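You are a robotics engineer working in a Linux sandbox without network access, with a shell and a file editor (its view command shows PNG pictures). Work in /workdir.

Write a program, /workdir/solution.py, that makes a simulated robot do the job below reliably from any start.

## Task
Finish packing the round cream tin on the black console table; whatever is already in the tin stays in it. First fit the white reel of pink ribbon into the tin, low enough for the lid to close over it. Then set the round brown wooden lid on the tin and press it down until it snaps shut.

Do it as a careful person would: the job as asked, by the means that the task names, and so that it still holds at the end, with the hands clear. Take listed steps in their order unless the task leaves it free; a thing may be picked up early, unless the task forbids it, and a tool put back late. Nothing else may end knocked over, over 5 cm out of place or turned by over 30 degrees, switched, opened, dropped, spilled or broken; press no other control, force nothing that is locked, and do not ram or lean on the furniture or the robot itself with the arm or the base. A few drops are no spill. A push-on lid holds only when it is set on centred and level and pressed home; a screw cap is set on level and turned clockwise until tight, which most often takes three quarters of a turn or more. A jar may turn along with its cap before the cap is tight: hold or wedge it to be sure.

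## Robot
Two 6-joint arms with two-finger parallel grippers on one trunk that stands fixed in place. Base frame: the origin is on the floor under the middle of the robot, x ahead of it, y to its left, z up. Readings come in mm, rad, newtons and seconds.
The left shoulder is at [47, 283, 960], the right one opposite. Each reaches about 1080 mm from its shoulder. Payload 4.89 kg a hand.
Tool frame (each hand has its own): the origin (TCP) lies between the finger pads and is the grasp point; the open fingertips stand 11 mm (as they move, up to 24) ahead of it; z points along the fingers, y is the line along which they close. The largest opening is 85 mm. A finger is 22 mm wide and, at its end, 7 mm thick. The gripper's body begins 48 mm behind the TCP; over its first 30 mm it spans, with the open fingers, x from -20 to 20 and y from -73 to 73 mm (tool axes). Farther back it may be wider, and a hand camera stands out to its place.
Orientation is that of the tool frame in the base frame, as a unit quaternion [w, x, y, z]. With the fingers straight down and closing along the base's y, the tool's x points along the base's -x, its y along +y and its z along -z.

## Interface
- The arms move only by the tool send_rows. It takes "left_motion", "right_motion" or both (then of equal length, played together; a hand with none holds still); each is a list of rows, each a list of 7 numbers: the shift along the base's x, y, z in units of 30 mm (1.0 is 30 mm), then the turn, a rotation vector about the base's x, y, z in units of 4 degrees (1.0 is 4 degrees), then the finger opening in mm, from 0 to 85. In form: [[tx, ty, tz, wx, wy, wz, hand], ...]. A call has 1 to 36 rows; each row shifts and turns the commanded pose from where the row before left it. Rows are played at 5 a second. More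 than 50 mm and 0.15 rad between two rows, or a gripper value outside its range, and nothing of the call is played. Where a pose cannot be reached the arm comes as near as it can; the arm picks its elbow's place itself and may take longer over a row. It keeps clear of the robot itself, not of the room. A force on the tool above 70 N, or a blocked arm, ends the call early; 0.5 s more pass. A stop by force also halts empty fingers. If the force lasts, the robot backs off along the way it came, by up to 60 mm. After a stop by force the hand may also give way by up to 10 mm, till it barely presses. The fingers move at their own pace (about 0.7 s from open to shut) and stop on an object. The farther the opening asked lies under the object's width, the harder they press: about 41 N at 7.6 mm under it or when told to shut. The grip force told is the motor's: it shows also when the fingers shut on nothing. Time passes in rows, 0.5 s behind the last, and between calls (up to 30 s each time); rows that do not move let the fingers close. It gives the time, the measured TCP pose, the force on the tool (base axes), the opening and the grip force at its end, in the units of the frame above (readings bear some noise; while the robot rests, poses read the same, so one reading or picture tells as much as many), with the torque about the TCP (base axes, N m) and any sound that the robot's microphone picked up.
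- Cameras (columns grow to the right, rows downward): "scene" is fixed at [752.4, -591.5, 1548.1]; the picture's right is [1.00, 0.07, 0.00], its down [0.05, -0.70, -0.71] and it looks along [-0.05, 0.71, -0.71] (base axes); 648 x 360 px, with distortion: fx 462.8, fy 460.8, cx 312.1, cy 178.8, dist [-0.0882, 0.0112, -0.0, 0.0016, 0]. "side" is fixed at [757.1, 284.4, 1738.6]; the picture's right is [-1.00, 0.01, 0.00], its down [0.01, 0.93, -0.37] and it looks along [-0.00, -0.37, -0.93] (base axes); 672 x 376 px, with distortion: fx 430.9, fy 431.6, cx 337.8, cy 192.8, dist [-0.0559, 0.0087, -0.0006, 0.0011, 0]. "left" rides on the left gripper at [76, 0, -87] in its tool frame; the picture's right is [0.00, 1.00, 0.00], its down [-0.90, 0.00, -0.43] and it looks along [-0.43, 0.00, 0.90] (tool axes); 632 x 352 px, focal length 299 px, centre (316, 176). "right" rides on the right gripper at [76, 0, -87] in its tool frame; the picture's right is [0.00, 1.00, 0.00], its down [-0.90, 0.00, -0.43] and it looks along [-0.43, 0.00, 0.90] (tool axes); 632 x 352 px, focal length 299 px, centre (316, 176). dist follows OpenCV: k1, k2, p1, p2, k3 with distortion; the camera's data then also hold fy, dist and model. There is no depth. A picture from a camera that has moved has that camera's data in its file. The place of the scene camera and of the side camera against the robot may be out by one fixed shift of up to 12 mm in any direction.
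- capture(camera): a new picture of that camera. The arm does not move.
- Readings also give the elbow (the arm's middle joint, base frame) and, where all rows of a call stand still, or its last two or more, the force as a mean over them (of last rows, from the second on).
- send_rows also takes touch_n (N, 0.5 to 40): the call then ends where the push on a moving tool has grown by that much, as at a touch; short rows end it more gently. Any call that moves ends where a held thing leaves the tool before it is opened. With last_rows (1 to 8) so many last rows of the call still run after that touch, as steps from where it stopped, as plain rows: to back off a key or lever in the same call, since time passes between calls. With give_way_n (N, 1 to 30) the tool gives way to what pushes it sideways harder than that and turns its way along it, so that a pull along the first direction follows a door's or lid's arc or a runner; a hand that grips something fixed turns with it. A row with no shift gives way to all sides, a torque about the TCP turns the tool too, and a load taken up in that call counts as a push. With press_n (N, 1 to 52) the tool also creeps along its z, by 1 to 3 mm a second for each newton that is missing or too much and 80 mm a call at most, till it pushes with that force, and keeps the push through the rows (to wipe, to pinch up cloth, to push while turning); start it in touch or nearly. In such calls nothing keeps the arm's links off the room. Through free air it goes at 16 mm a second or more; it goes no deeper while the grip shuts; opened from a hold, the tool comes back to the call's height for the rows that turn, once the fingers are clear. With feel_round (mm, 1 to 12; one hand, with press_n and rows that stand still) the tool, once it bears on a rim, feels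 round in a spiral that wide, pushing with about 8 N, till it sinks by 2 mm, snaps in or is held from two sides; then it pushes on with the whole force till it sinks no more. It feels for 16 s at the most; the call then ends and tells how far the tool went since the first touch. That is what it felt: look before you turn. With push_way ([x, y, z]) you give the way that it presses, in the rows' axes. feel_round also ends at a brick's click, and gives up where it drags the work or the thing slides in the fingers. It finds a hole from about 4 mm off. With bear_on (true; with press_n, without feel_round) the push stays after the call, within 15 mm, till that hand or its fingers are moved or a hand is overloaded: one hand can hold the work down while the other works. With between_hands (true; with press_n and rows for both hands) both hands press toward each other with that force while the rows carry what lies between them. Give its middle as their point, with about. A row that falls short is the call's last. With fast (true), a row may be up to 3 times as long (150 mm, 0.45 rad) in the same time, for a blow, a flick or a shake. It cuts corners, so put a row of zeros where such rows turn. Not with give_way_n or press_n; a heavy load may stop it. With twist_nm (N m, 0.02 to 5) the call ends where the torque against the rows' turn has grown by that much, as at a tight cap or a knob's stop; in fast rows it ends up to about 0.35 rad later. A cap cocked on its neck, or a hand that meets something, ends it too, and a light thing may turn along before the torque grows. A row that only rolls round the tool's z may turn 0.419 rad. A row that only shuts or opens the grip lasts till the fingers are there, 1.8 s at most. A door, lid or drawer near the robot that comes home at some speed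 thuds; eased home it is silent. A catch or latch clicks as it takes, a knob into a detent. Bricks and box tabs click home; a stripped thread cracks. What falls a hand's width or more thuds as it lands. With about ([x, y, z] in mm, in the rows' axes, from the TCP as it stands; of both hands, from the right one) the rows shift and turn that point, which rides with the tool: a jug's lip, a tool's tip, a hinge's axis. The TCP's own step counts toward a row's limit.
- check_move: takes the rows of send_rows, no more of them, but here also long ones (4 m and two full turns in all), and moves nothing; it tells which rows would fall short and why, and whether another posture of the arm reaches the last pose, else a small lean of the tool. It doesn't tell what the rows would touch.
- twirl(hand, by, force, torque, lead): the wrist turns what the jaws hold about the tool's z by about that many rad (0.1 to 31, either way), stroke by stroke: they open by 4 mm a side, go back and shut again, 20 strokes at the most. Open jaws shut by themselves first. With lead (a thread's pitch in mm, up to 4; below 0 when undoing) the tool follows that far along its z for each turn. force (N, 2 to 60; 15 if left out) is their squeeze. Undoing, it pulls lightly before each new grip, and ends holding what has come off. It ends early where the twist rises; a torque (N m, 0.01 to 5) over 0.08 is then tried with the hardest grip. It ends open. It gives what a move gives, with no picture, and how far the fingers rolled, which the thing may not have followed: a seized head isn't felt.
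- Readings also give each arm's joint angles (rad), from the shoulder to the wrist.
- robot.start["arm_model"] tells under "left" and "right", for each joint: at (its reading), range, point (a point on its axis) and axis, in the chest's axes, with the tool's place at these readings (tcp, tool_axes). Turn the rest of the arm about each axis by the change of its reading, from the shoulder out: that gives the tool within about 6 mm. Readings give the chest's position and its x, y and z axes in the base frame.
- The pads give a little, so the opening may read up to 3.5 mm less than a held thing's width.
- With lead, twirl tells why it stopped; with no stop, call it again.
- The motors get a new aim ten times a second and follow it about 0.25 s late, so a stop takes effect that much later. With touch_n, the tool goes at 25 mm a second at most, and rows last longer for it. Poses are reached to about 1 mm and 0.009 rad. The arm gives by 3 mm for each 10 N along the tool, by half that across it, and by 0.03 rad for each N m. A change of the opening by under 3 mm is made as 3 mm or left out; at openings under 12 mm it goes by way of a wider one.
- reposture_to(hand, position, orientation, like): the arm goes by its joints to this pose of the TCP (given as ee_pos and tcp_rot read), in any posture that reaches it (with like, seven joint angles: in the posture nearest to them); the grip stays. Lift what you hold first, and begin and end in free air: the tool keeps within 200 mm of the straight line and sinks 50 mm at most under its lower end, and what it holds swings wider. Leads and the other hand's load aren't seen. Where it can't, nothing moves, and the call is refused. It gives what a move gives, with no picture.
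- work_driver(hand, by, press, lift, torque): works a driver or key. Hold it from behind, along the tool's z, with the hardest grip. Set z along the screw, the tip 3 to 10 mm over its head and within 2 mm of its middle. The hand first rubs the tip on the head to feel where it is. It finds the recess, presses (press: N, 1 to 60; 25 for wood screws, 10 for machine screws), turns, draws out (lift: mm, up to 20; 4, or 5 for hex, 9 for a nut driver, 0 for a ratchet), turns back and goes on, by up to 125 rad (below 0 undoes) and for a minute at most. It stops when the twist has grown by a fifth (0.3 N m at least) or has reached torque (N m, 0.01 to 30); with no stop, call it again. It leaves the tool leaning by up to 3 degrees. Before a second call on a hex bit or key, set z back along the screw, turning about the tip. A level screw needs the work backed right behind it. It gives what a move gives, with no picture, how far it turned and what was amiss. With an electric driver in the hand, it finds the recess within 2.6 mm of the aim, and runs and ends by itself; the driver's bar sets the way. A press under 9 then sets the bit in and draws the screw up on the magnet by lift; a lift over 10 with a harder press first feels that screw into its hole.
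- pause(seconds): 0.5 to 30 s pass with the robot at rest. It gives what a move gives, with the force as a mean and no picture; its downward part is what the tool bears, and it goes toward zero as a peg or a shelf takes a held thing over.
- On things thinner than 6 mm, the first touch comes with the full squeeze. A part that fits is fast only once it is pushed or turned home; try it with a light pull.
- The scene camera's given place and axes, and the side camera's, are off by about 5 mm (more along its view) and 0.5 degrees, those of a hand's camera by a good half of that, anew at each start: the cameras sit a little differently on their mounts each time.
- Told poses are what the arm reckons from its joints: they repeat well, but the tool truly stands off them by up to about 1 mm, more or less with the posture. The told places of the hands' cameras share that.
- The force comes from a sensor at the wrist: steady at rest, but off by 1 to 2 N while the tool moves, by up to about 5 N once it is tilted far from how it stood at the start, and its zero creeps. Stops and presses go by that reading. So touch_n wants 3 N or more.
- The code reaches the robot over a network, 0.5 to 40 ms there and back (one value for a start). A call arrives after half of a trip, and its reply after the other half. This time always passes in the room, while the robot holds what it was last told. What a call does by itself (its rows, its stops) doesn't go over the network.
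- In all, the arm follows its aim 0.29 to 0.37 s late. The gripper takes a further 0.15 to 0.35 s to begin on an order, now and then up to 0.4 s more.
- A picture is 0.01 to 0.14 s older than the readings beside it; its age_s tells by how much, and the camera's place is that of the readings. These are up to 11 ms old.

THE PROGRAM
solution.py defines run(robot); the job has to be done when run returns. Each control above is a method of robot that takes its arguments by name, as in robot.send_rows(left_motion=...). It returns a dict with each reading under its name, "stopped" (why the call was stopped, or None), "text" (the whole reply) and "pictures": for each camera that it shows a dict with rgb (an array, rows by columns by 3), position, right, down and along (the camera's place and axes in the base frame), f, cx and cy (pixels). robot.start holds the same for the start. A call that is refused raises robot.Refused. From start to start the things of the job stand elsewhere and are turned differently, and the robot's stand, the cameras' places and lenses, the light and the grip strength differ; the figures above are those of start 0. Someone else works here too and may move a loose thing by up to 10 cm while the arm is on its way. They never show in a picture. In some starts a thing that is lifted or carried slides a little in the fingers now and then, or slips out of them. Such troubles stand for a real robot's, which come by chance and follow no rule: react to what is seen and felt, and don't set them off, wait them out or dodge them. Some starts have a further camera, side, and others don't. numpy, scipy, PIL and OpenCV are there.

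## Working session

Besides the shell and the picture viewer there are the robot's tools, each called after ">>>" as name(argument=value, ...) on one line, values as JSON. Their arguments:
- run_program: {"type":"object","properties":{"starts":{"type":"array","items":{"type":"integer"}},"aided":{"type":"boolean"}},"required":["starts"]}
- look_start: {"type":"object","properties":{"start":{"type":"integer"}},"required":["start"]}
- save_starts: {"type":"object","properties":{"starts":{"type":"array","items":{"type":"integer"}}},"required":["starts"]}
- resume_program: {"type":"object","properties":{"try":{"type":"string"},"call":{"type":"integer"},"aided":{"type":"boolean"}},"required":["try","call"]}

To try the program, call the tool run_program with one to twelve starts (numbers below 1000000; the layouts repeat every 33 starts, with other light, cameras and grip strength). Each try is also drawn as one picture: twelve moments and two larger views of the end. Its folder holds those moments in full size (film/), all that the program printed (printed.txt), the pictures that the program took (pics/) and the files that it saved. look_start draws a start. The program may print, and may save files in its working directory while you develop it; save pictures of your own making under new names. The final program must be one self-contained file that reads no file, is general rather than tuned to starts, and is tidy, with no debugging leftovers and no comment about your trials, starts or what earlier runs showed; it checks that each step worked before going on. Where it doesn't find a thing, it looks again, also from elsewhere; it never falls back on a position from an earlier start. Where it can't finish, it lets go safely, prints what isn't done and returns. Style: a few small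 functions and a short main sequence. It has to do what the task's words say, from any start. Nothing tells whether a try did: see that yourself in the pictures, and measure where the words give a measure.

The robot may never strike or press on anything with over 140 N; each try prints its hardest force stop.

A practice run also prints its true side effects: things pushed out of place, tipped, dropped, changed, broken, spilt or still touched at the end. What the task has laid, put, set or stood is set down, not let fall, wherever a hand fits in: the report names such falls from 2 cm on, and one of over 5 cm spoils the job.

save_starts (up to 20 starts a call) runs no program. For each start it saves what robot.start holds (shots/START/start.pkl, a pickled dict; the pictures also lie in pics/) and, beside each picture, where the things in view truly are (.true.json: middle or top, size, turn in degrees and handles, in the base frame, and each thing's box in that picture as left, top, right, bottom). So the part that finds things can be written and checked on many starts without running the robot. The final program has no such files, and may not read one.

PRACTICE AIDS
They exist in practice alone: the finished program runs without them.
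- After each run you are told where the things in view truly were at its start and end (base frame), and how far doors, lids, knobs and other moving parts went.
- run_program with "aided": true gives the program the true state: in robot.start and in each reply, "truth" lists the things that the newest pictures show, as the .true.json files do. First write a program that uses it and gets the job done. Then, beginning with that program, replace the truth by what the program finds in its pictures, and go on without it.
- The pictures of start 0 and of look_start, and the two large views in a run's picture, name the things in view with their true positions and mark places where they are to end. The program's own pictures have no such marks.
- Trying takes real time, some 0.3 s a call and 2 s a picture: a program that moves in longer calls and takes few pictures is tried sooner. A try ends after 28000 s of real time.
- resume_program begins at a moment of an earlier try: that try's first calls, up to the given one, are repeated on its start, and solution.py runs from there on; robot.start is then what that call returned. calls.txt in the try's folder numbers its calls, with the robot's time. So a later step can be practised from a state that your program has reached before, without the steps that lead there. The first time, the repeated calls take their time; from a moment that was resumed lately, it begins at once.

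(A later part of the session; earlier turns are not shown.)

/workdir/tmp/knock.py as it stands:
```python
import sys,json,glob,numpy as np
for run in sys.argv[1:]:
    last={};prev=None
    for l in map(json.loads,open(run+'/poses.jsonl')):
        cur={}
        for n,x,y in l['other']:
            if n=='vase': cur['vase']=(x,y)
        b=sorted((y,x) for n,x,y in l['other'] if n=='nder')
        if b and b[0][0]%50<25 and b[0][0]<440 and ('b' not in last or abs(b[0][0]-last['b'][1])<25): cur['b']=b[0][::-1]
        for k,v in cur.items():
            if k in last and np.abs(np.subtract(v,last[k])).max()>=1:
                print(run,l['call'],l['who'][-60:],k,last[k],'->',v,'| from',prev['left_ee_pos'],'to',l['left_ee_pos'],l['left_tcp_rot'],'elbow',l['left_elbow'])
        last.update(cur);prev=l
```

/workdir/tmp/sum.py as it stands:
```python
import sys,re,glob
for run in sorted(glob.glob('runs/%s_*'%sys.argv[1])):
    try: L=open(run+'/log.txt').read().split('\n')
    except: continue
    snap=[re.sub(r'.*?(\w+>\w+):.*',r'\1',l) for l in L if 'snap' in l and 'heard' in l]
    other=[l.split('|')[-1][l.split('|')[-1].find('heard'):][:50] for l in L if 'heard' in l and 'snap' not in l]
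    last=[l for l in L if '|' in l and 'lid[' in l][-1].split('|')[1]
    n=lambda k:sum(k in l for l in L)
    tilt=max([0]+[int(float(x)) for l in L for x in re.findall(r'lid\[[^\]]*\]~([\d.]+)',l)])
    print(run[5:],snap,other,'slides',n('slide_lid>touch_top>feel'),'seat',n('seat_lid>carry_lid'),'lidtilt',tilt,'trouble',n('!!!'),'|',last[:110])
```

```bash
cd /workdir && python3 tmp/sum.py 016 && python3 tmp/knock.py runs/016_start*
```

```text
016_start68 ['release_lid>spread'] [] slides 0 seat 1 lidtilt 2 trouble 0 |  eel[1040, 64, 788] tin[1041, 65, 790]y-116 lid[1040, 66, 827] 
016_start72 ['release_lid>spread'] ['heard: thud // stopped in row 4 (left hand): the h'] slides 0 seat 1 lidtilt 2 trouble 1 |  eel[954, -13, 788] tin[956, -13, 790]y105 lid[955, -13, 827] 
016_start74 ['release_lid>spread'] [] slides 0 seat 1 lidtilt 1 trouble 0 |  eel[970, 53, 788] tin[969, 53, 790]y32 lid[969, 53, 827] 
016_start75 ['release_lid>spread'] [] slides 0 seat 1 lidtilt 2 trouble 0 |  eel[965, 85, 788] tin[964, 85, 790]y-173 lid[963, 85, 827] 
016_start77 ['release_lid>spread'] [] slides 0 seat 1 lidtilt 1 trouble 0 |  eel[979, 71, 788] tin[978, 72, 790]y64 lid[978, 72, 827] 
016_start82 ['release_lid>spread'] [] slides 0 seat 1 lidtilt 2 trouble 0 |  eel[1061, -103, 788] tin[1060, -103, 790]y-175 lid[1060, -103, 827] 
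016_start83 ['release_lid>spread'] ['heard: thud // stopped in row 4 (left hand): the h'] slides 0 seat 1 lidtilt 2 trouble 1 |  eel[854, 68, 788] tin[856, 66, 790]y71 lid[855, 67, 827] 
016_start86 ['release_lid>spread'] [] slides 0 seat 1 lidtilt 1 trouble 0 |  eel[951, 110, 788] tin[951, 110, 790]y136 lid[951, 110, 827] 
016_start89 ['release_lid>spread'] [] slides 0 seat 1 lidtilt 1 trouble 0 |  eel[968, 77, 788] tin[967, 77, 790]y-71 lid[966, 77, 827] 
016_start91 ['release_lid>spread'] [] slides 0 seat 1 lidtilt 2 trouble 0 |  eel[1001, -74, 788] tin[1001, -74, 790]y68 lid[1001, -74, 827] 
016_start94 ['release_lid>spread'] [] slides 0 seat 1 lidtilt 0 trouble 0 |  eel[1065, 169, 788] tin[1066, 170, 790]y29 lid[1066, 170, 827] 
016_start95 ['press_lid>bear_down'] [] slides 0 seat 1 lidtilt 1 trouble 0 |  eel[960, 105, 788] tin[959, 104, 790]y-30 lid[959, 104, 826] 
```

```bash
cd /workdir && cat dev/core.py | head -350
```

```text
"""Put the ribbon reel into the round tin, then set the wooden lid on and press it shut.

The things are upright cylinders, found by their outlines in the hand cameras' pictures.
The lid is wider than a gripper opens, so both hands clamp it between their open fingers.
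Lengths are in mm, angles in degrees and forces in newtons, all in the base frame.
"""
from collections import namedtuple
from itertools import product

import cv2
import numpy as np
from scipy.ndimage import map_coordinates
from scipy.spatial.transform import Rotation

Thing = namedtuple('Thing', 'name radius foot top colour far_match near_match')
Pose = namedtuple('Pose', 'tcp rot')

TABLE = 745.0
REEL = Thing('reel', 38.5, TABLE, TABLE + 26, 'white', 0.8, 0.6)
TIN = Thing('tin', 54.0, TABLE, TABLE + 90, 'cream', 0.68, 0.4)
LID = Thing('lid', 58.0, TABLE, TABLE + 25, 'brown', 0.7, 0.4)
LID_ON = Thing('lid on the tin', 58.0, TIN.top - 21, TIN.top + 4, 'brown', 0.6, 0.5)
PACKED_TOP = TABLE + 56     # the reel's top once it lies on what the tin holds
CRUISE = TIN.top + 65       # a TCP height at which a hand passes over all three things

HANDS = {'left': 1, 'right': -1}
SHOULDER = np.array([60.0, 420.0, 960.0])
OPEN = 85.0
VIEWPOINTS = [(760, 150, 10), (790, 110, 20), (720, 240, 15)]       # x, |y|, tilt
SEARCH_AREA = range(730, 1180, 7), range(-380, 540, 7)
TRIES = 4

# Points of the hand in the tool frame.
REEL_TIP = (0, 0, 16)       # between the fingertips around the reel
PAD = (0, 0, 5)             # the middle of the shut pads
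KNUCKLE = (9, 0, 23)        # the lower corner of the shut fingertips
FORK = (-9, 0, 10)          # between the front corners of the open fingertips
HAND_BALLS = np.array(      # x, y, z, radius
    [(0, s * y, z, r) for s in (-1, 1) for y, z, r in ((46, 2, 12), (52, -18, 14), (55, -40, 16), (55, -62, 20))]
    + [(0, 0, -75, 40), (0, 0, -125, 45), (76, 0, -103, 30), (-35, 0, -108, 28)], float)

CLAMP_TILT, CLAMP_SPLAY, CLAMP_FORCE = 40, 62, 20
CLAMP_HEIGHT = 17           # the fingertips meet the lid this far over its lower edge
CLAMP_GAP = 13              # and pass it at this distance on their way down


class Setback(Exception):
    """A step went wrong and has to begin again."""


def require(condition, trouble):
    if not condition:
        raise Setback(trouble)


def first(options, trouble):
    for option in options:
        return option
    raise Setback(trouble)


# ---------------------------------------------------------------- seeing

def grid(centre, reach, step):
    """Evenly spaced points within `reach` of the centre."""
    ticks = np.arange(-reach, reach + step / 2, step)
    offsets = np.stack(np.meshgrid(*[ticks] * len(centre)), -1).reshape(-1, len(centre))
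    return centre + offsets[np.linalg.norm(offsets, axis=1) < reach + step / 2]


def project(cam, points):
    rays = points - cam['position']
    depth = np.maximum(rays @ cam['along'], 1.0)[..., None]
    return cam['f'] * (rays @ np.array([cam['right'], cam['down']]).T) / depth + [cam['cx'], cam['cy']]


def contrast(image, inner, outer, scale):
    """How much brighter the inner pixels are than the outer ones, from -1 to 1."""
    a, b = (map_coordinates(image, [p[..., 1] - 0.5, p[..., 0] - 0.5], order=1, cval=np.nan) for p in (inner, outer))
    return np.nan_to_num(np.tanh((a - b) / scale))


def camera_error(cam, pose):
    """How far a hand's camera sits off its told place (tool axes), from the light edges of the open pads."""
    image = cv2.GaussianBlur(np.log(cam['rgb'].mean(2) + 15), (0, 0), 1.0)
    edges = ([((11, 43.9, z), (0, -1, 0)) for z in range(-24, 6, 3)]
             + [((11, 49, z), (0, 1, 0)) for z in range(-24, -3, 3)]
             + [((8, y, -26.5), (-1, 0, 0)) for y in np.linspace(45, 48, 5)])
    places, outward = (pose.rot.apply(np.vstack([v, v * [1, -1, 1]])) for v in np.array(edges).transpose(1, 0, 2))
    error = np.zeros(3)
    for reach, step, gap in ((14, 1, 1.2), (1.6, 0.2, 0.6)):
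        errors = grid(error, reach, step)
        points = pose.tcp + places - pose.rot.apply(errors)[:, None]
        fit = contrast(image, project(cam, points - gap * outward), project(cam, points + gap * outward), 0.3)
        error = errors[fit.mean(1).argmax()]
    return error


def colour_map(cam, thing):
    """A picture that is bright where the colour is like the thing's."""
    red, green, blue = cv2.GaussianBlur(cam['rgb'].astype(np.float32), (0, 0), 0.8).transpose(2, 0, 1)
    white = np.minimum(green, blue)
    likeness = {'white': white - np.abs(red - white) / 2,
                'cream': np.minimum(3 * green - 2 * blue, 2 * blue),
                'brown': red - (green + blue) / 2}[thing.colour]
    return np.log(np.maximum(likeness, 0) + 20)


def outline(cam, thing, spots, grow):
    """Points around the silhouette of the thing standing at each spot: a side, the foot, a side, the top."""
    to_cam = cam['position'][:2] - spots
    facing = np.arctan2(to_cam[:, 1:], to_cam[:, :1])
    half = np.arccos(np.minimum(thing.radius / np.linalg.norm(to_cam, axis=1, keepdims=True), 1))
    near = half * np.r_[[-1] * 6, np.linspace(-1, 1, 20), [1] * 6]
    angle = facing + np.hstack([near, np.pi + (np.pi - half) * np.linspace(-1, 1, 28)])
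    side = np.linspace(thing.foot, thing.top, 8)[1:-1]
    z = np.where(half > 0, np.r_[side[::-1], [thing.foot] * 20, side, [thing.top] * 28], thing.top)
    radius = thing.radius + grow
    return np.stack([spots[:, :1] + radius * np.cos(angle), spots[:, 1:] + radius * np.sin(angle), z], -1)


def match(cam, image, thing, spots, gap, below):
    """For each spot, the share of the outline under the height `below` that shows as an edge."""
    points = outline(cam, thing, spots, -gap)
    inner, outer = project(cam, points), project(cam, outline(cam, thing, spots, gap))
    length = np.linalg.norm(np.gradient(inner, axis=1), axis=2) * (points[..., 2] < below) + 1e-9
    return np.average(contrast(image, inner, outer, 0.7), axis=1, weights=length)


def find(cams, thing, spots, below=np.inf):
    """The thing's place, searched from the given spots, and how well it matches there."""
    images = [colour_map(cam, thing) for cam in cams]

    def score(spots, gap):
        return np.mean([match(cam, image, thing, spots, gap, below) for cam, image in zip(cams, images)], axis=0)

    spot = spots[score(spots, 6).argmax()]
    for reach, step, gap in ((28, 2, 3), (5, 1, 2), (1.5, 0.25, 1.2)):
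        spots = grid(spot, reach, step)
        spot = spots[score(spots, gap).argmax()]
    return spot, score(spot[None], 4)[0]


# ---------------------------------------------------------------- poses and reach

def ahead(heading):
    return np.array([np.cos(np.radians(heading)), np.sin(np.radians(heading))])


def heading_of(way):
    return np.degrees(np.arctan2(way[1], way[0]))


def bearing(hand, spot):
    """The heading from the hand's shoulder to the spot, along which it reaches farthest."""
    return heading_of(spot - SHOULDER[:2] * [1, HANDS[hand]])


def pose_at(spot, z, tilt, heading, point=(0, 0, 0)):
    """The pose that puts a point of the hand there, with the fingers tilted from straight down toward the heading."""
    rot = Rotation.from_euler('yz', [180 - tilt, heading], degrees=True)
    return Pose(np.r_[spot, z] - rot.apply(point), rot)


def at_height(pose, z):
    return Pose(np.r_[pose.tcp[:2], z], pose.rot)


def fork_depth(thing):
    """How far short of its middle a round thing meets both open fingertips."""
    return np.sqrt(thing.radius ** 2 - (OPEN / 2) ** 2)


def fork_pose(thing, spot, z, tilt, heading, gap=0):
    return pose_at(spot - (fork_depth(thing) + gap) * ahead(heading), z, tilt, heading, FORK)


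def clamp_poses(spot, edge, heading, gap=0):
    """Both hands around the lid, whose lower edge is at the height `edge`."""
    return {hand: fork_pose(LID, spot, edge + CLAMP_HEIGHT, CLAMP_TILT, heading - side * CLAMP_SPLAY, gap)
            for hand, side in HANDS.items()}


def stretch_left(hand, pose):
    """How much farther the arm could stretch in this pose."""
    axis = pose.rot.apply([0, 0, 1])
    wrist = pose.tcp - 242 * axis - SHOULDER * [1, HANDS[hand], 1]
    x, y = ahead(heading_of(wrist) + HANDS[hand] * np.degrees(np.arcsin(134 / np.hypot(*wrist[:2]))))
    link = np.cross(axis, [-y, x, 0])
    forearm_end = wrist - 100 * link / np.linalg.norm(link)
    return 817 - np.hypot(forearm_end @ [x, y, 0], forearm_end[2])


def clearance(pose, thing, spot):
    balls = pose.tcp + pose.rot.apply(HAND_BALLS[:, :3])
    beside = np.linalg.norm(balls[:, :2] - spot, axis=1) - thing.radius
    return (np.linalg.norm(np.maximum([beside, balls[:, 2] - thing.top], 0), axis=0) - HAND_BALLS[:, 3]).min()


def fits(poses, others=None, margin=0):
    """Whether the hands can come down to these poses from above, with room to spare beside the other things."""
    return all(min(stretch_left(hand, pose), stretch_left(hand, at_height(pose, CRUISE))) > 12 + margin
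               and all(clearance(pose, thing, spot) > 10 + margin for thing, spot in (others or {}).items())
               for hand, pose in poses.items())


def without(places, thing):
    return {other: spot for other, spot in places.items() if other != thing}


def reel_pose(hand, spot, floor, tilt, swing=0):
    return pose_at(spot, floor + 16, tilt, bearing(hand, spot) + swing, REEL_TIP)


def reel_grips(places, margin=0):
    """Hands, tilts and swings that serve both to take the reel and to hold it in the tin's mouth, upright first."""
    for tilt, hand in product((25, 30), HANDS):
        if fits({hand: reel_pose(hand, places[TIN], TIN.top, tilt)}, margin=margin):
            for swing in (0, 20, -20, 40, -40, 60, -60):
                if fits({hand: reel_pose(hand, places[REEL], TABLE, tilt, swing)}, without(places, REEL)):
                    yield hand, tilt, swing


def lifting_headings(places, margin=0):
    return (heading for heading in (25, 30, 20, 35, 40)
            if fits(clamp_poses(places[LID], TABLE, heading, CLAMP_GAP), without(places, LID), margin))


def seating_headings(tin, margin=0):
    return (heading for heading in (15, 10, 5) if fits(clamp_poses(tin, TIN.top, heading), margin=margin))


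def tin_in_reach(places, margin=0):
    return any(seating_headings(places[TIN], margin)) and (REEL not in places or any(reel_grips(places, margin)))


def pinch_pose(hand, spot, z, heading):
    return pose_at(spot + (TIN.radius - 2) * ahead(heading - HANDS[hand] * 90), z, 50, heading, PAD)


def tin_grips(tin):
    """Headings for the nearer hand to take the tin's wall, those with the wrist farthest from the table's end first."""
    hand = 'left' if tin[1] > 0 else 'right'
    for swing in range(10, -20, -5):
        heading = bearing(hand, tin) + HANDS[hand] * swing
        if fits({hand: pinch_pose(hand, tin, TIN.top, heading)}):
            yield hand, heading


def push_pose(spot, heading, gap=0):
    return fork_pose(TIN, spot, TABLE + 28, 45, heading, gap)


def pushes(tin, home):
    """Hands, headings and goals for a push that ends short of the place `home`, nearest to it first."""
    way = heading_of(home - tin)
    for short, swing, hand in product((15, 20, 25), (0, 15, -15, 30, -30), HANDS):
        goal = home - short * ahead(way)
        if stretch_left(hand, push_pose(goal, way + swing)) > 10:
            yield hand, way + swing, goal


def nearer_spots(places, thing, steps):
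    """The places with the thing moved by each step that has a free way, shortest first."""
    for step in sorted(steps, key=np.linalg.norm):
        way = places[thing] + np.linspace(0.3, 1, 6)[:, None] * step
        if all(np.linalg.norm(way - spot, axis=1).min() > thing.radius + other.radius + 15
               for other, spot in without(places, thing).items()):
            yield {**places, thing: way[-1]}


# ---------------------------------------------------------------- the arms

class Arms:
    """The robot's two hands and their cameras, and what has been seen and heard so far."""

    def __init__(self, robot):
        self.robot, self.now = robot, robot.start
        self.opening = dict.fromkeys(HANDS, OPEN)
        self.errors = {hand: camera_error(robot.start['pictures'][hand], self.pose(hand)) for hand in HANDS}
        self.snapped = False
        self.tin_home = None

    def pose(self, hand):
        w, x, y, z = self.now[f'{hand}_tcp_rot']
        return Pose(np.array(self.now[f'{hand}_ee_pos'], float), Rotation.from_quat([x, y, z, w]))

    def point(self, hand, point):
        pose = self.pose(hand)
        return pose.tcp + pose.rot.apply(point)

    def force(self, hand):
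        return np.array(self.now[f'{hand}_force'], float)

    def width(self, hand):
        return self.now[f'{hand}_grip_width']

    def look(self, hand):
        cam = dict(self.robot.capture(camera=hand)['pictures'][hand])
        cam['position'] = cam['position'] + self.pose(hand).rot.apply(self.errors[hand])
        return cam

    def shift(self, steps, pace=35, rest=0, **options):
        """Shift and turn hands by {hand: (mm, rotation vector)}. Tells whether a touch ended the move."""
        count = max(max(np.linalg.norm(way) / pace, np.linalg.norm(turn) / 0.11) for way, turn in steps.values())
        count = int(np.clip(np.ceil(count), 1, 36 - rest))
        rows = {}
        for hand, (way, turn) in steps.items():
            row = np.r_[np.divide(way, 30), np.degrees(turn) / 4] / count
            rows[f'{hand}_motion'] = [[*r.tolist(), self.opening[hand]] for r in [row] * count + [row * 0] * rest]
        self.now = self.robot.send_rows(**rows, **options)
        self.snapped |= any('heard' in line and 'snap' in line for line in self.now['text'].splitlines())
        require('touch_n' in options or not self.now['stopped'], f"a move was stopped ({self.now['stopped']})")
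        return bool(self.now['stopped'])

    def move(self, goals, **options):
        now = {hand: self.pose(hand) for hand in goals}
        return self.shift({hand: (goal.tcp - now[hand].tcp, (goal.rot * now[hand].rot.inv()).as_rotvec())
                           for hand, goal in goals.items()}, **options)

    def feel(self, goals, force=4):
        return self.move(goals, pace=4, touch_n=force)

    def grip(self, hand, opening):
        self.opening[hand] = float(opening)
        self.shift({hand: (np.zeros(3), np.zeros(3))}, rest=1)

    def rise(self, hands):
        low = {hand: at_height(self.pose(hand), CRUISE) for hand in hands if self.pose(hand).tcp[2] < CRUISE - 5}
        if low:
            self.move(low)

    def travel(self, goals):
        """Go over the things to the goals, keeping the sideways part of the way near the robot."""
        if any(np.linalg.norm(goal.tcp[:2] - self.pose(hand).tcp[:2]) > 15 for hand, goal in goals.items()):
            self.rise(goals)
            ends = {hand: at_height(goal, max(goal.tcp[2], CRUISE)) for hand, goal in goals.items()}
            corners = {}
            for hand, end in ends.items():
                start = self.pose(hand)
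                near, far = (start, end) if start.tcp[0] < end.tcp[0] else (end, start)
                corners[hand] = Pose(np.r_[near.tcp[0], far.tcp[1:]], far.rot)
            for leg in (corners, ends):
                if any(np.linalg.norm(leg[hand].tcp - goals[hand].tcp) > 3 for hand in goals):
                    self.move(leg)
        self.move(goals, rest=2)

    def park(self, hands):
        self.travel({hand: pose_at((600, 300 * HANDS[hand]), 1050, 0, 0) for hand in hands})
```

```bash
cd /workdir && cat dev/core.py | tail -n +351
```

```text
    def use(self, hand, opening):
        """Make room for one hand's work."""
        self.park([other for other in HANDS if other != hand])
        self.grip(hand, opening)


# ---------------------------------------------------------------- skills

def find_all(cams, things):
    """The places of the things, each by the camera that shows it best; None if one is missing."""
    places, spots = {}, np.array(list(product(*SEARCH_AREA)), float)
    for thing in things:
        spot, score = max((find([cam], thing, spots) for cam in cams), key=lambda found: found[1])
        if score < thing.far_match:
            return None
        places[thing] = spot
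        spots = spots[np.linalg.norm(spots - spot, axis=1) > thing.radius + 25]
    return places


def survey(arms, *groups):
    """Look from one viewpoint after another. Gives the places of the first group whose things are all found."""
    arms.rise(HANDS)
    arms.opening = dict.fromkeys(HANDS, OPEN)
    for things, (x, y, tilt) in product(groups, VIEWPOINTS):
        arms.travel({hand: pose_at((x, side * y), 1040, tilt, 0) for hand, side in HANDS.items()})
        places = find_all([arms.look(hand) for hand in HANDS], things)
        if places:
            return places
    raise Setback('not all of these were found: ' + ', '.join(thing.name for thing in groups[0]))


def home_in(arms, hands, thing, spot, hover, below=np.inf):
    """Hover by the thing and follow it until two close looks agree on its place."""
    for looks in range(7):
        hover(spot)
        seen, score = find([arms.look(hand) for hand in hands], thing, grid(spot, 102, 6), below)
        require(score > thing.near_match, f'the {thing.name} is gone from its place')
        if looks and np.linalg.norm(seen - spot) < 1.5:
            return seen
        spot = seen
    raise Setback(f'the {thing.name} does not stand still')


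def approach(arms, hand, thing, spot, pose_for, lift, others=None, below=np.inf):
    """Bring the hand `lift` over the pose that it needs at the thing, wherever that now stands."""
    def hover(spot):
        pose = pose_for(spot)
        require(fits({hand: pose}, others, margin=-6), f'the {thing.name} has moved out of reach')
        arms.travel({hand: at_height(pose, pose.tcp[2] + lift)})

    return home_in(arms, [hand], thing, spot, hover, below)


def touch_top(arms, thing, spot, top, others=None, lack='the fingers missed the lid'):
    """Set the shut fingertips down in the thing's middle, on what is expected at the height `top`. Gives the hand."""
    def pose_for(spot, z=top):
        return pose_at(spot, z, tilt, bearing(hand, spot), KNUCKLE)

    for tilt, hand in product(range(25, 50, 5), HANDS):
        if fits({hand: pose_for(spot)}, others):
            arms.use(hand, 0)
            spot = approach(arms, hand, thing, spot, pose_for, thing.top - top + 25, others)
            require(arms.feel({hand: pose_for(spot, top - 9)}), lack)
            return hand
    raise Setback(f'the {thing.name} is out of reach')


def bear_down(arms, hand, force, way=(0, 0)):
    arms.shift({hand: (np.r_[way, 0], np.zeros(3))}, pace=5, rest=5, press_n=force, push_way=[0, 0, -1])


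def fetch_tin(arms, places):
    """Take the tin by its wall and set it where both hands can work on it."""
    steps = [step for step in grid(np.zeros(2), 200, 10) if abs(step[1]) <= -step[0] * 0.8]
    goal = first((moved[TIN] for moved in nearer_spots(places, TIN, steps) if tin_in_reach(moved, margin=35)),
                 'there is no room for the tin within reach')

    def pose_for(spot, z=TIN.top - 6):
        return pinch_pose(hand, spot, z, heading)

    hand, heading = first(tin_grips(places[TIN]), 'the tin is out of reach')
    arms.use(hand, 36)
    spot = approach(arms, hand, TIN, places[TIN], lambda spot: pose_for(spot - 45 * ahead(heading)), 40)
    arms.move({hand: pose_for(spot, TIN.top + 34)}, pace=15)
    require(not arms.feel({hand: pose_for(spot)}), "a finger met the tin's rim")
    try:
        arms.grip(hand, 0)
        require(arms.width(hand) > 3, "the fingers missed the tin's wall")
        if arms.tin_home is None:
            arms.tin_home = spot
        arms.move({hand: pose_for(spot, TIN.top + 2)}, pace=4)
        arms.move({hand: pose_for(goal, TIN.top + 2)}, pace=10)
        arms.feel({hand: pose_for(goal, TIN.top - 9)})
    finally:
        arms.grip(hand, 36)
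        arms.rise([hand])


def slide_lid(arms, places):
    """Draw the lid over the table to where both hands get round it."""
    steps = [step for step in grid(np.zeros(2), 90, 10) if step[0] <= 0 and abs(step[1]) <= 30]
    goal = first((moved[LID] for moved in nearer_spots(places, LID, steps) if any(lifting_headings(moved, margin=6))),
                 'there is no room to take hold of the lid')
    hand = touch_top(arms, LID, places[LID], LID.top, without(places, LID))
    bear_down(arms, hand, 6)
    bear_down(arms, hand, 6, goal - arms.point(hand, KNUCKLE)[:2])


def arrange(arms, *groups):
    """Find the things, and move the tin and the lid if the hands cannot work on them where they stand."""
    for _ in range(TRIES):
        places = survey(arms, *groups)
        if LID_ON in places:
            return places
        if not tin_in_reach(places, margin=12):
            fetch_tin(arms, places)
        elif REEL not in places and not any(lifting_headings(places)):
            slide_lid(arms, places)
        else:
            return places
    raise Setback('the things could not be brought within reach')


def lid_in_hands(arms):
    """Where the clamp holds the lid: its middle, and the height of its lower edge."""
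    points = [arms.point(hand, FORK) + np.r_[fork_depth(LID) * ahead(heading_of(arms.pose(hand).rot.apply([0, 0, 1]))),
                                             -CLAMP_HEIGHT] for hand in HANDS]
    return np.mean(points, axis=0)


def clamp_heading(arms):
    return heading_of(arms.pose('left').tcp - arms.pose('right').tcp) - 90


def clamp_force(arms):
    return (arms.force('left') - arms.force('right'))[:2] @ ahead(clamp_heading(arms) + 90) / 2


def spread(arms, by):
    across = np.r_[by * ahead(clamp_heading(arms) + 90), 0]
    arms.shift({hand: (side * across, np.zeros(3)) for hand, side in HANDS.items()}, pace=3, rest=2)


def check_clamp(arms):
    width = np.linalg.norm(arms.pose('left').tcp - arms.pose('right').tcp)
    require(clamp_force(arms) > CLAMP_FORCE / 4 and width > 84, 'the lid is not between the hands')


def squeeze_lid(arms):
    for _ in range(5):
        if clamp_force(arms) < CLAMP_FORCE - 3:
            spread(arms, (clamp_force(arms) - CLAMP_FORCE) * 0.15)
    check_clamp(arms)


def carry_lid(arms, spot, edge, heading=None, pace=16):
    """Move both hands as one, so that the lid's middle comes to the spot and its lower edge to that height."""
    lid = lid_in_hands(arms)
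    turn = 0 if heading is None else np.radians(heading - clamp_heading(arms))
    arms.shift(dict.fromkeys(HANDS, (np.r_[spot, edge] - lid, [0, 0, turn])), pace=pace, rest=2,
               about=(lid - arms.pose('right').tcp).tolist())
    check_clamp(arms)


def lower_lid(arms, floor):
    """Lower the lid in small steps until something bears it. Gives the height of its lower edge."""
    def load():
        return sum(arms.force(hand)[2] for hand in HANDS)

    spot, free = lid_in_hands(arms)[:2], load()
    while lid_in_hands(arms)[2] > floor - 3 and load() < free + 6:
        carry_lid(arms, spot, lid_in_hands(arms)[2] - 2)
    return lid_in_hands(arms)[2]


def release_lid(arms):
    spread(arms, 15)
    arms.rise(HANDS)
    arms.move(clamp_poses(lid_in_hands(arms)[:2], CRUISE - CLAMP_HEIGHT, clamp_heading(arms), 70))


def seat_lid(arms, tin):
    """Centre the clamped lid over the tin and lower it over the rim, trying a little aside if it lands on the rim."""
    def hover(spot):
        heading = first(seating_headings(spot, margin=-6), 'the tin has moved out of reach')
        if np.linalg.norm(spot - lid_in_hands(arms)[:2]) > 15:
            carry_lid(arms, lid_in_hands(arms)[:2], TIN.top + 25)
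            carry_lid(arms, spot, TIN.top + 25, heading)
        carry_lid(arms, spot, TIN.top + 8)

    for aside in ((0, 0), (0, 0), (2.5, 0), (-2.5, 0), (0, 2.5), (0, -2.5)):
        tin = home_in(arms, HANDS, TIN, tin, hover, below=TIN.top - 15)
        carry_lid(arms, tin + aside, TIN.top + 4)
        if lower_lid(arms, LID_ON.foot) < TIN.top - 10:
            return tin
        carry_lid(arms, lid_in_hands(arms)[:2], TIN.top + 8)
    raise Setback("the lid does not go over the tin's rim")


# ---------------------------------------------------------------- the steps of the job

def put_reel(arms, places):
    """Take the reel by its rim and let it into the tin, as deep as the fingers can still open. Gives the tin's place."""
    hand, tilt, swing = next(reel_grips(places))
    tight, loose = 2 * REEL.radius - 10, 2 * REEL.radius + 4

    def on_table(spot, lift=0):
        return reel_pose(hand, spot, TABLE + lift, tilt, swing)

    def in_mouth(spot, lift=0):
        return reel_pose(hand, spot, TIN.top + lift, tilt)

    def holding():
        return tight + 2 < arms.width(hand) < loose - 2

    arms.use(hand, OPEN)
    reel = approach(arms, hand, REEL, places[REEL], on_table, 35, without(places, REEL))
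    require(not arms.feel({hand: on_table(reel)}), 'a finger met the reel')
    try:
        arms.grip(hand, tight)
        require(holding(), 'the fingers missed the reel')
        tin = approach(arms, hand, TIN, places[TIN], in_mouth, 18, below=TIN.top)
        for depth in (19, 14):
            arms.feel({hand: in_mouth(tin, -depth)}, force=3)
            require(holding(), 'the reel left the fingers')
            require(arms.point(hand, REEL_TIP)[2] < TIN.top + 4, "the reel met the tin's rim")
            arms.grip(hand, loose)
            if not holding():
                arms.rise([hand])
                return tin
            arms.grip(hand, tight)
        raise Setback("the fingers cannot open in the tin's mouth")
    except Setback:
        if holding():
            arms.travel({hand: on_table(reel, 20)})
            arms.feel({hand: on_table(reel, -1)})
        arms.grip(hand, OPEN)
        raise


def fit_reel(arms):
    places = arrange(arms, (TIN, LID, REEL), (TIN, LID))
    tin = put_reel(arms, places) if REEL in places else places[TIN]
    hand = touch_top(arms, TIN, tin, PACKED_TOP, lack='the reel is not in the tin')
    if arms.point(hand, KNUCKLE)[2] > PACKED_TOP + 5:       # it leans on the wall
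        bear_down(arms, hand, 8)
    require(arms.point(hand, KNUCKLE)[2] < TIN.top - 8, 'the reel does not lie low in the tin')


def set_lid(arms, places):
    heading = next(lifting_headings(places))

    def hover(spot):
        require(fits(clamp_poses(spot, TABLE, heading, CLAMP_GAP), without(places, LID), margin=-6),
                'the lid has moved out of reach')
        if np.linalg.norm(spot - lid_in_hands(arms)[:2]) > 25:
            arms.travel(clamp_poses(spot, CRUISE - CLAMP_HEIGHT, heading, 60))
            arms.move(clamp_poses(spot, CRUISE - CLAMP_HEIGHT, heading, CLAMP_GAP))
        arms.move(clamp_poses(spot, LID.top + 15, heading, CLAMP_GAP), pace=25, rest=2)

    lid = home_in(arms, HANDS, LID, places[LID], hover)
    try:
        require(not arms.feel(clamp_poses(lid, TABLE, heading, CLAMP_GAP), force=6), 'a finger met the lid')
        arms.move(clamp_poses(lid, TABLE, heading, 1), pace=3)
        squeeze_lid(arms)
        try:
            seat_lid(arms, places[TIN])
        except Setback:
            check_clamp(arms)
            carry_lid(arms, lid_in_hands(arms)[:2], TIN.top + 25)
            carry_lid(arms, lid, TIN.top + 25, heading)
            carry_lid(arms, lid, TABLE + 15)
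            lower_lid(arms, TABLE)
            raise
    finally:
        release_lid(arms)


def press_lid(arms, spot):
    hand = touch_top(arms, LID_ON, spot, LID_ON.top)
    for force in (18, 28, 40):
        bear_down(arms, hand, force)
        if arms.snapped:
            return
    raise Setback('the lid did not snap')


def close_lid(arms):
    places = arrange(arms, (TIN, LID), (LID_ON,))
    if LID_ON not in places:
        set_lid(arms, places)
        places = survey(arms, (LID_ON,))
    press_lid(arms, places[LID_ON])


def return_tin(arms):
    """Push the tin back with the open fingers, low on its wall, to just short of where it stood."""
    for _ in range(TRIES):
        tin, = survey(arms, (LID_ON,), (TIN,)).values()
        if np.linalg.norm(arms.tin_home - tin) < 33:
            return
        hand, heading, goal = first(pushes(tin, arms.tin_home), "the tin's place is out of reach")
        arms.use(hand, OPEN)
        arms.travel({hand: at_height(push_pose(tin, heading, 20), CRUISE)})
        if not arms.feel({hand: push_pose(tin, heading, 20)}):
            arms.move({hand: push_pose(tin, heading)}, pace=5)
            arms.feel({hand: push_pose(goal, heading)}, force=10)
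            arms.move({hand: push_pose(goal, heading, 20)})
    raise Setback('the tin is not back at its place')


def attempt(arms, step, what):
    for _ in range(TRIES):
        try:
            step(arms)
            return True
        except (Setback, arms.robot.Refused) as trouble:
            print(f'Trouble while {what}: {trouble}.')
    print(f'Not done: {what}.')
    return False


def run(robot):
    arms = Arms(robot)
    if attempt(arms, fit_reel, 'fitting the reel into the tin'):
        attempt(arms, close_lid, 'closing the lid')
    if arms.tin_home is not None:
        attempt(arms, return_tin, 'putting the tin back')
    attempt(arms, lambda arms: arms.park(HANDS), 'taking the hands away')
```

```bash
cd /workdir && cat dev/core.py dev/wrap.py > solution.py && awk 'length > 120 {print FILENAME": "FNR": "length}' dev/core.py; python3 -m pyflakes dev/core.py 2>&1 | head; cat dev/wrap.py | head -80
```

```text
dev/core.py: 554: 121
python3.13: No module named pyflakes


# ======================= dev logging =======================
import sys as _sys, json as _json, time as _time
import builtins as _b
def _log(m):
    with open('log.txt', 'a') as f: f.write(m + '\n')
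def print(m):
    _log('!!! ' + m); _b.print(m)
_N = {'reel': 'ribbon reel', 'tin': 'round tin', 'lid': 'round tin lid', 'lid on the tin': 'round tin lid'}
_T = {'truth': [], 'call': 0}
def _truth(r):
    t = r.get('truth') or []
    if isinstance(t, dict): t = t.get('things', [])
    _T['truth'] = [x for x in t if x['name'] in _N.values()]
    _T['other'] = sorted([x['name'][-4:], *x['centre'][:2]] for x in t if x['name'] in ('ring binder', 'paper flower vase'))
    return _T['truth']
def _ts():
    return ' '.join('%s%s%s' % (t['name'][-3:], [int(v) for v in t['centre']], ('~%s' % t['tilt'] if t.get('tilt') else '') + ('y%d' % t['yaw'] if t['name'] == 'round tin' else '')) for t in _T['truth'] if not (t['name'] == 'ribbon reel' and abs(t['centre'][2] - 762) < 0.5))
def _who():
    f, names = _sys._getframe(2), []
    while f and f.f_code.co_name not in ('attempt', 'run'):
        names.append(f.f_code.co_name); f = f.f_back
    return '>'.join(n for n in names[::-1] if n not in ('move', '<listcomp>', '<genexpr>', '_shift2'))
_shift = Arms.shift
def _shift2(self, steps, pace=35, rest=0, **o):
    try:
        return _shift(self, steps, pace, rest, **o)
    finally:
        _T['call'] += 1; n = self.now; _truth(n)
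        s = ' '.join('%s%s F%s w%.1f' % (h[0], n[h + '_ee_pos'], n[h + '_force'], n[h + '_grip_width']) for h in steps)
        extra = [l for l in n['text'].split('\n') if l.strip() and not l.startswith(('time_s', 'left_', 'right_', 'chest', 'left joints allow', 'right joints allow')) and l.strip() != 'taken']
        with open('poses.jsonl', 'a') as f:
            f.write(_json.dumps({'call': _T['call'], 'who': _who(), 'other': _T['other'], **{k: np.asarray(v).tolist() for k, v in n.items() if k.startswith(('left_', 'right_'))}}) + '\n')
        _log('%3d %5.1f %s: %s | %s %s' % (_T['call'], n['time_s'], _who(), s, _ts(), ' // '.join(extra)[:260]))
Arms.shift = _shift2
_look = Arms.look
def _look2(self, hand):
    cam = _look(self, hand); _T['call'] += 1; cam['id'] = '%03d_%s' % (_T['call'], hand)
    with open('looks.jsonl', 'a') as f:
        f.write(_json.dumps({'id': cam['id'], 'who': _who(), 'cam': {k: np.asarray(v).tolist() for k, v in cam.items() if k not in ('rgb', 'id')}, 'truth': _truth(self.now)}) + '\n')
    return cam
Arms.look = _look2
_find = find
def find(cams, thing, spots, below=np.inf):
    spot, score = _find(cams, thing, spots, below)
    c = [np.array(t['centre'][:2]) for t in _T['truth'] if t['name'] == _N[thing.name] and not (thing is REEL and abs(t['centre'][2] - 762) < 0.5)]
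    _log('      find %s in %s: %s score %.2f err %s' % (thing.name, [k.get('id') for k in cams], spot, score, (spot - c[0]).round(1) if c else None))
    return spot, score
```

>>> run_program(starts=[67,69,78,84,88,93,79,92,66], aided=true)

```text
start 67: the program ran to its end; ended at 129 s after 97 calls; force stops 0; side effects: none; picture: runs/017_start67/film.png
truly, at the start (base frame, mm): ribbon reel middle [806.0, 51.0, 758.0], turned 76.0 degrees; round tin middle [961.0, 9.0, 790.0], turned -14.0 degrees
truly, at the end (base frame, mm): ribbon reel middle [962.0, 11.0, 788.0], turned 88.0 degrees; round tin middle [961.0, 9.0, 790.0], turned -15.0 degrees; card blank middle [555.0, -610.0, 880.0], turned -93.0 degrees; kraft gift tag middle [705.0, -610.0, 881.0], turned -86.0 degrees; paper flower vase middle [1020.0, 260.0, 996.0], turned 0.0 degrees; ring binder middle [990.0, 365.0, 887.0], turned -90.0 degrees; ink pad middle [845.0, -620.0, 887.0], turned -90.0 degrees; ring binder middle [990.0, 412.0, 887.0], turned -90.0 degrees; embossing folder middle [368.0, -665.0, 940.0], turned to -0.0 degrees (shut 0.0, open 105.0)
truly, parts that move: near console drawer slides from 0 (shut) to 240 (open) mm: 0 at the start, 0 to 0 on the way, 0 at the end; embossing folder turns from 0 (shut) to 105 (open) degrees: -0 at the start, -0 to -0 on the way, -0 at the end

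start 69: the program ran to its end; ended at 132 s after 100 calls; force stops 0; side effects: none; picture: runs/017_start69/film.png
truly, at the start (base frame, mm): ribbon reel middle [811.0, 231.0, 758.0], turned 76.0 degrees; round tin middle [847.0, 47.0, 790.0], turned -65.0 degrees
truly, at the end (base frame, mm): ribbon reel middle [845.0, 47.0, 788.0], turned 69.0 degrees; round tin middle [846.0, 48.0, 790.0], turned -66.0 degrees; card blank middle [555.0, -660.0, 880.0], turned -93.0 degrees; kraft gift tag middle [705.0, -660.0, 881.0], turned -86.0 degrees; round tin lid middle [845.0, 48.0, 827.0], turned -8.0 degrees; ring binder middle [990.0, 315.0, 887.0], turned -90.0 degrees; ring binder middle [990.0, 362.0, 887.0], turned -90.0 degrees; paper flower vase middle [1020.0, 210.0, 996.0], turned 0.0 degrees; ring binder middle [990.0, 410.0, 887.0], turned -90.0 degrees
truly, parts that move: near console drawer slides from 0 (shut) to 240 (open) mm: 0 at the start, 0 to 0 on the way, 0 at the end

start 78: the program ran to its end; ended at 136 s after 97 calls; force stops 0; side effects: none; picture: runs/017_start78/film.png
truly, at the start (base frame, mm): ribbon reel middle [908.0, 180.0, 758.0], turned 18.0 degrees; round tin middle [965.0, 50.0, 790.0], turned -14.0 degrees; card blank middle [605.0, -560.0, 880.0], turned -93.0 degrees
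truly, at the end (base frame, mm): ribbon reel middle [965.0, 53.0, 788.0], turned 5.0 degrees; round tin middle [964.0, 53.0, 790.0], turned -14.0 degrees; card blank middle [605.0, -560.0, 880.0], turned -93.0 degrees; kraft gift tag middle [755.0, -560.0, 881.0], turned -86.0 degrees; embossing folder middle [418.0, -615.0, 940.0], turned to -0.0 degrees (shut 0.0, open 105.0); embosser bed middle [420.0, -620.0, 930.0], slid to -1.0 (shut -1.0, open 237.0); ink pad middle [895.0, -570.0, 887.0], turned -90.0 degrees; card blank middle [605.0, -715.0, 880.0], turned -90.0 degrees
truly, parts that move: near console drawer slides from 0 (shut) to 240 (open) mm: 0 at the start, 0 to 0 on the way, 0 at the end; embossing folder turns from 0 (shut) to 105 (open) degrees: -0 at the start, -0 to -0 on the way, -0 at the end; embosser bed slides from -1 (shut) to 237 (open) mm: -1 at the start, -1 to -1 on the way, -1 at the end

start 84: the program ran to its end; ended at 130 s after 97 calls; force stops 0; side effects: none; picture: runs/017_start84/film.png
truly, at the start (base frame, mm): ribbon reel middle [788.0, 312.0, 758.0], turned -28.0 degrees; round tin middle [860.0, 65.0, 790.0], turned -15.0 degrees
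truly, at the end (base frame, mm): ribbon reel middle [860.0, 64.0, 788.0], turned -47.0 degrees; round tin middle [859.0, 64.0, 790.0], turned -15.0 degrees; card blank middle [555.0, -610.0, 880.0], turned -93.0 degrees; kraft gift tag middle [705.0, -610.0, 881.0], turned -86.0 degrees; round tin lid middle [859.0, 64.0, 827.0], turned -10.0 degrees; paper flower vase middle [1020.0, 260.0, 996.0], turned 0.0 degrees; ring binder middle [990.0, 365.0, 887.0], turned -90.0 degrees; ink pad middle [845.0, -620.0, 887.0], turned -90.0 degrees; ring binder middle [990.0, 412.0, 887.0], turned -90.0 degrees; embossing folder middle [368.0, -665.0, 940.0], turned to -0.0 degrees (shut 0.0, open 105.0)
truly, parts that move: near console drawer slides from 0 (shut) to 240 (open) mm: 0 at the start, 0 to 0 on the way, 0 at the end; embossing folder turns from 0 (shut) to 105 (open) degrees: -0 at the start, -0 to -0 on the way, -0 at the end

start 88: the program ran to its end; ended at 134 s after 96 calls; force stops 0; side effects: none; picture: runs/017_start88/film.png
truly, at the start (base frame, mm): ribbon reel middle [875.0, 266.0, 758.0], turned 99.0 degrees; round tin middle [948.0, 50.0, 790.0], turned -16.0 degrees; card blank middle [605.0, -610.0, 880.0], turned -93.0 degrees; kraft gift tag middle [755.0, -610.0, 881.0], turned -86.0 degrees
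truly, at the end (base frame, mm): ribbon reel middle [945.0, 50.0, 788.0], turned 89.0 degrees; round tin middle [947.0, 50.0, 790.0], turned -16.0 degrees; card blank middle [605.0, -610.0, 880.0], turned -93.0 degrees; kraft gift tag middle [755.0, -610.0, 881.0], turned -86.0 degrees; embossing folder middle [418.0, -665.0, 940.0], turned to -0.0 degrees (shut 0.0, open 105.0); embosser bed middle [420.0, -670.0, 930.0], slid to -1.0 (shut -1.0, open 237.0)
truly, parts that move: near console drawer slides from 0 (shut) to 240 (open) mm: 0 at the start, 0 to 0 on the way, 0 at the end; embossing folder turns from 0 (shut) to 105 (open) degrees: -0 at the start, -0 to -0 on the way, -0 at the end; embosser bed slides from -1 (shut) to 237 (open) mm: -1 at the start, -1 to -1 on the way, -1 at the end

start 93: the program ran to its end; ended at 157 s after 114 calls; force stops 0; side effects: none; picture: runs/017_start93/film.png
truly, at the start (base frame, mm): ribbon reel middle [839.0, 208.0, 758.0], turned 140.0 degrees; round tin middle [936.0, 40.0, 790.0], turned 109.0 degrees
truly, at the end (base frame, mm): ribbon reel middle [935.0, 39.0, 788.0], turned 157.0 degrees; round tin middle [934.0, 40.0, 790.0], turned 108.0 degrees; card blank middle [605.0, -660.0, 880.0], turned -93.0 degrees; kraft gift tag middle [755.0, -660.0, 881.0], turned -86.0 degrees
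truly, parts that move: near console drawer slides from 0 (shut) to 240 (open) mm: 0 at the start, 0 to 0 on the way, 0 at the end
Trouble while fitting the reel into the tin: a move was stopped (stopped in row 4 (left hand): the held thing left the tool; the commanded pose is now the measured one).

start 79: the program ran to its end; ended at 134 s after 96 calls; force stops 0; side effects: none; picture: runs/017_start79/film.png
truly, at the start (base frame, mm): ribbon reel middle [874.0, 230.0, 758.0], turned -28.0 degrees; round tin middle [923.0, 53.0, 790.0], turned -176.0 degrees; ring binder middle [1040.0, 365.0, 887.0], turned -90.0 degrees; ring binder middle [1040.0, 412.0, 887.0], turned -90.0 degrees; paper flower vase middle [1070.0, 260.0, 996.0], turned 0.0 degrees; ring binder middle [1040.0, 460.0, 887.0], turned -90.0 degrees; ring binder middle [1040.0, 507.0, 887.0], turned -90.0 degrees
truly, at the end (base frame, mm): ribbon reel middle [922.0, 53.0, 788.0], turned -42.0 degrees; round tin middle [921.0, 53.0, 790.0], turned -176.0 degrees; card blank middle [605.0, -610.0, 880.0], turned -93.0 degrees; kraft gift tag middle [755.0, -610.0, 881.0], turned -86.0 degrees; embossing folder middle [418.0, -665.0, 940.0], turned to -0.0 degrees (shut 0.0, open 105.0); embosser bed middle [420.0, -670.0, 930.0], slid to -1.0 (shut -1.0, open 237.0)
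truly, parts that move: near console drawer slides from 0 (shut) to 240 (open) mm: 0 at the start, 0 to 0 on the way, 0 at the end; embossing folder turns from 0 (shut) to 105 (open) degrees: -0 at the start, -0 to -0 on the way, -0 at the end; embosser bed slides from -1 (shut) to 237 (open) mm: -1 at the start, -1 to -1 on the way, -1 at the end

start 92: the program ran to its end; ended at 161 s after 117 calls; force stops 0; side effects: none; picture: runs/017_start92/film.png
truly, at the start (base frame, mm): ribbon reel middle [856.0, 232.0, 758.0], turned 111.0 degrees; round tin middle [880.0, -17.0, 790.0], turned -94.0 degrees; card blank middle [605.0, -610.0, 880.0], turned -93.0 degrees
truly, at the end (base frame, mm): ribbon reel middle [882.0, -16.0, 788.0], turned 92.0 degrees; round tin middle [881.0, -16.0, 790.0], turned -94.0 degrees; card blank middle [605.0, -610.0, 880.0], turned -93.0 degrees; kraft gift tag middle [755.0, -610.0, 881.0], turned -86.0 degrees; embossing folder middle [418.0, -665.0, 940.0], turned to -0.0 degrees (shut 0.0, open 105.0); embosser bed middle [420.0, -670.0, 930.0], slid to -1.0 (shut -1.0, open 237.0)
truly, parts that move: near console drawer slides from 0 (shut) to 240 (open) mm: 0 at the start, 0 to 0 on the way, 0 at the end; embossing folder turns from 0 (shut) to 105 (open) degrees: -0 at the start, -0 to -0 on the way, -0 at the end; embosser bed slides from -1 (shut) to 237 (open) mm: -1 at the start, -1 to -1 on the way, -1 at the end

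start 66: the program ran to its end; ended at 198 s after 134 calls; force stops 0; side effects: none; picture: runs/017_start66/film.png
truly, at the start (base frame, mm): ribbon reel middle [879.0, 186.0, 758.0], turned 81.0 degrees; round tin middle [969.0, -11.0, 790.0], turned 48.0 degrees; card blank middle [655.0, -610.0, 880.0], turned -93.0 degrees; embossing folder middle [468.0, -665.0, 940.0], turned to -0.0 degrees (shut 0.0, open 105.0); embosser bed middle [470.0, -670.0, 930.0], slid to -1.0 (shut -1.0, open 237.0)
truly, at the end (base frame, mm): ribbon reel middle [968.0, -11.0, 788.0], turned 74.0 degrees; round tin middle [967.0, -10.0, 790.0], turned 48.0 degrees; card blank middle [655.0, -610.0, 880.0], turned -93.0 degrees; embossing folder middle [468.0, -665.0, 940.0], turned to -0.0 degrees (shut 0.0, open 105.0); kraft gift tag middle [805.0, -610.0, 881.0], turned -86.0 degrees; embosser bed middle [470.0, -670.0, 930.0], slid to -1.0 (shut -1.0, open 237.0)
truly, parts that move: embossing folder turns from 0 (shut) to 105 (open) degrees: -0 at the start, -0 to -0 on the way, -0 at the end; embosser bed slides from -1 (shut) to 237 (open) mm: -1 at the start, -1 to -1 on the way, -1 at the end; near console drawer slides from 0 (shut) to 240 (open) mm: 0 at the start, 0 to 0 on the way, 0 at the end
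```

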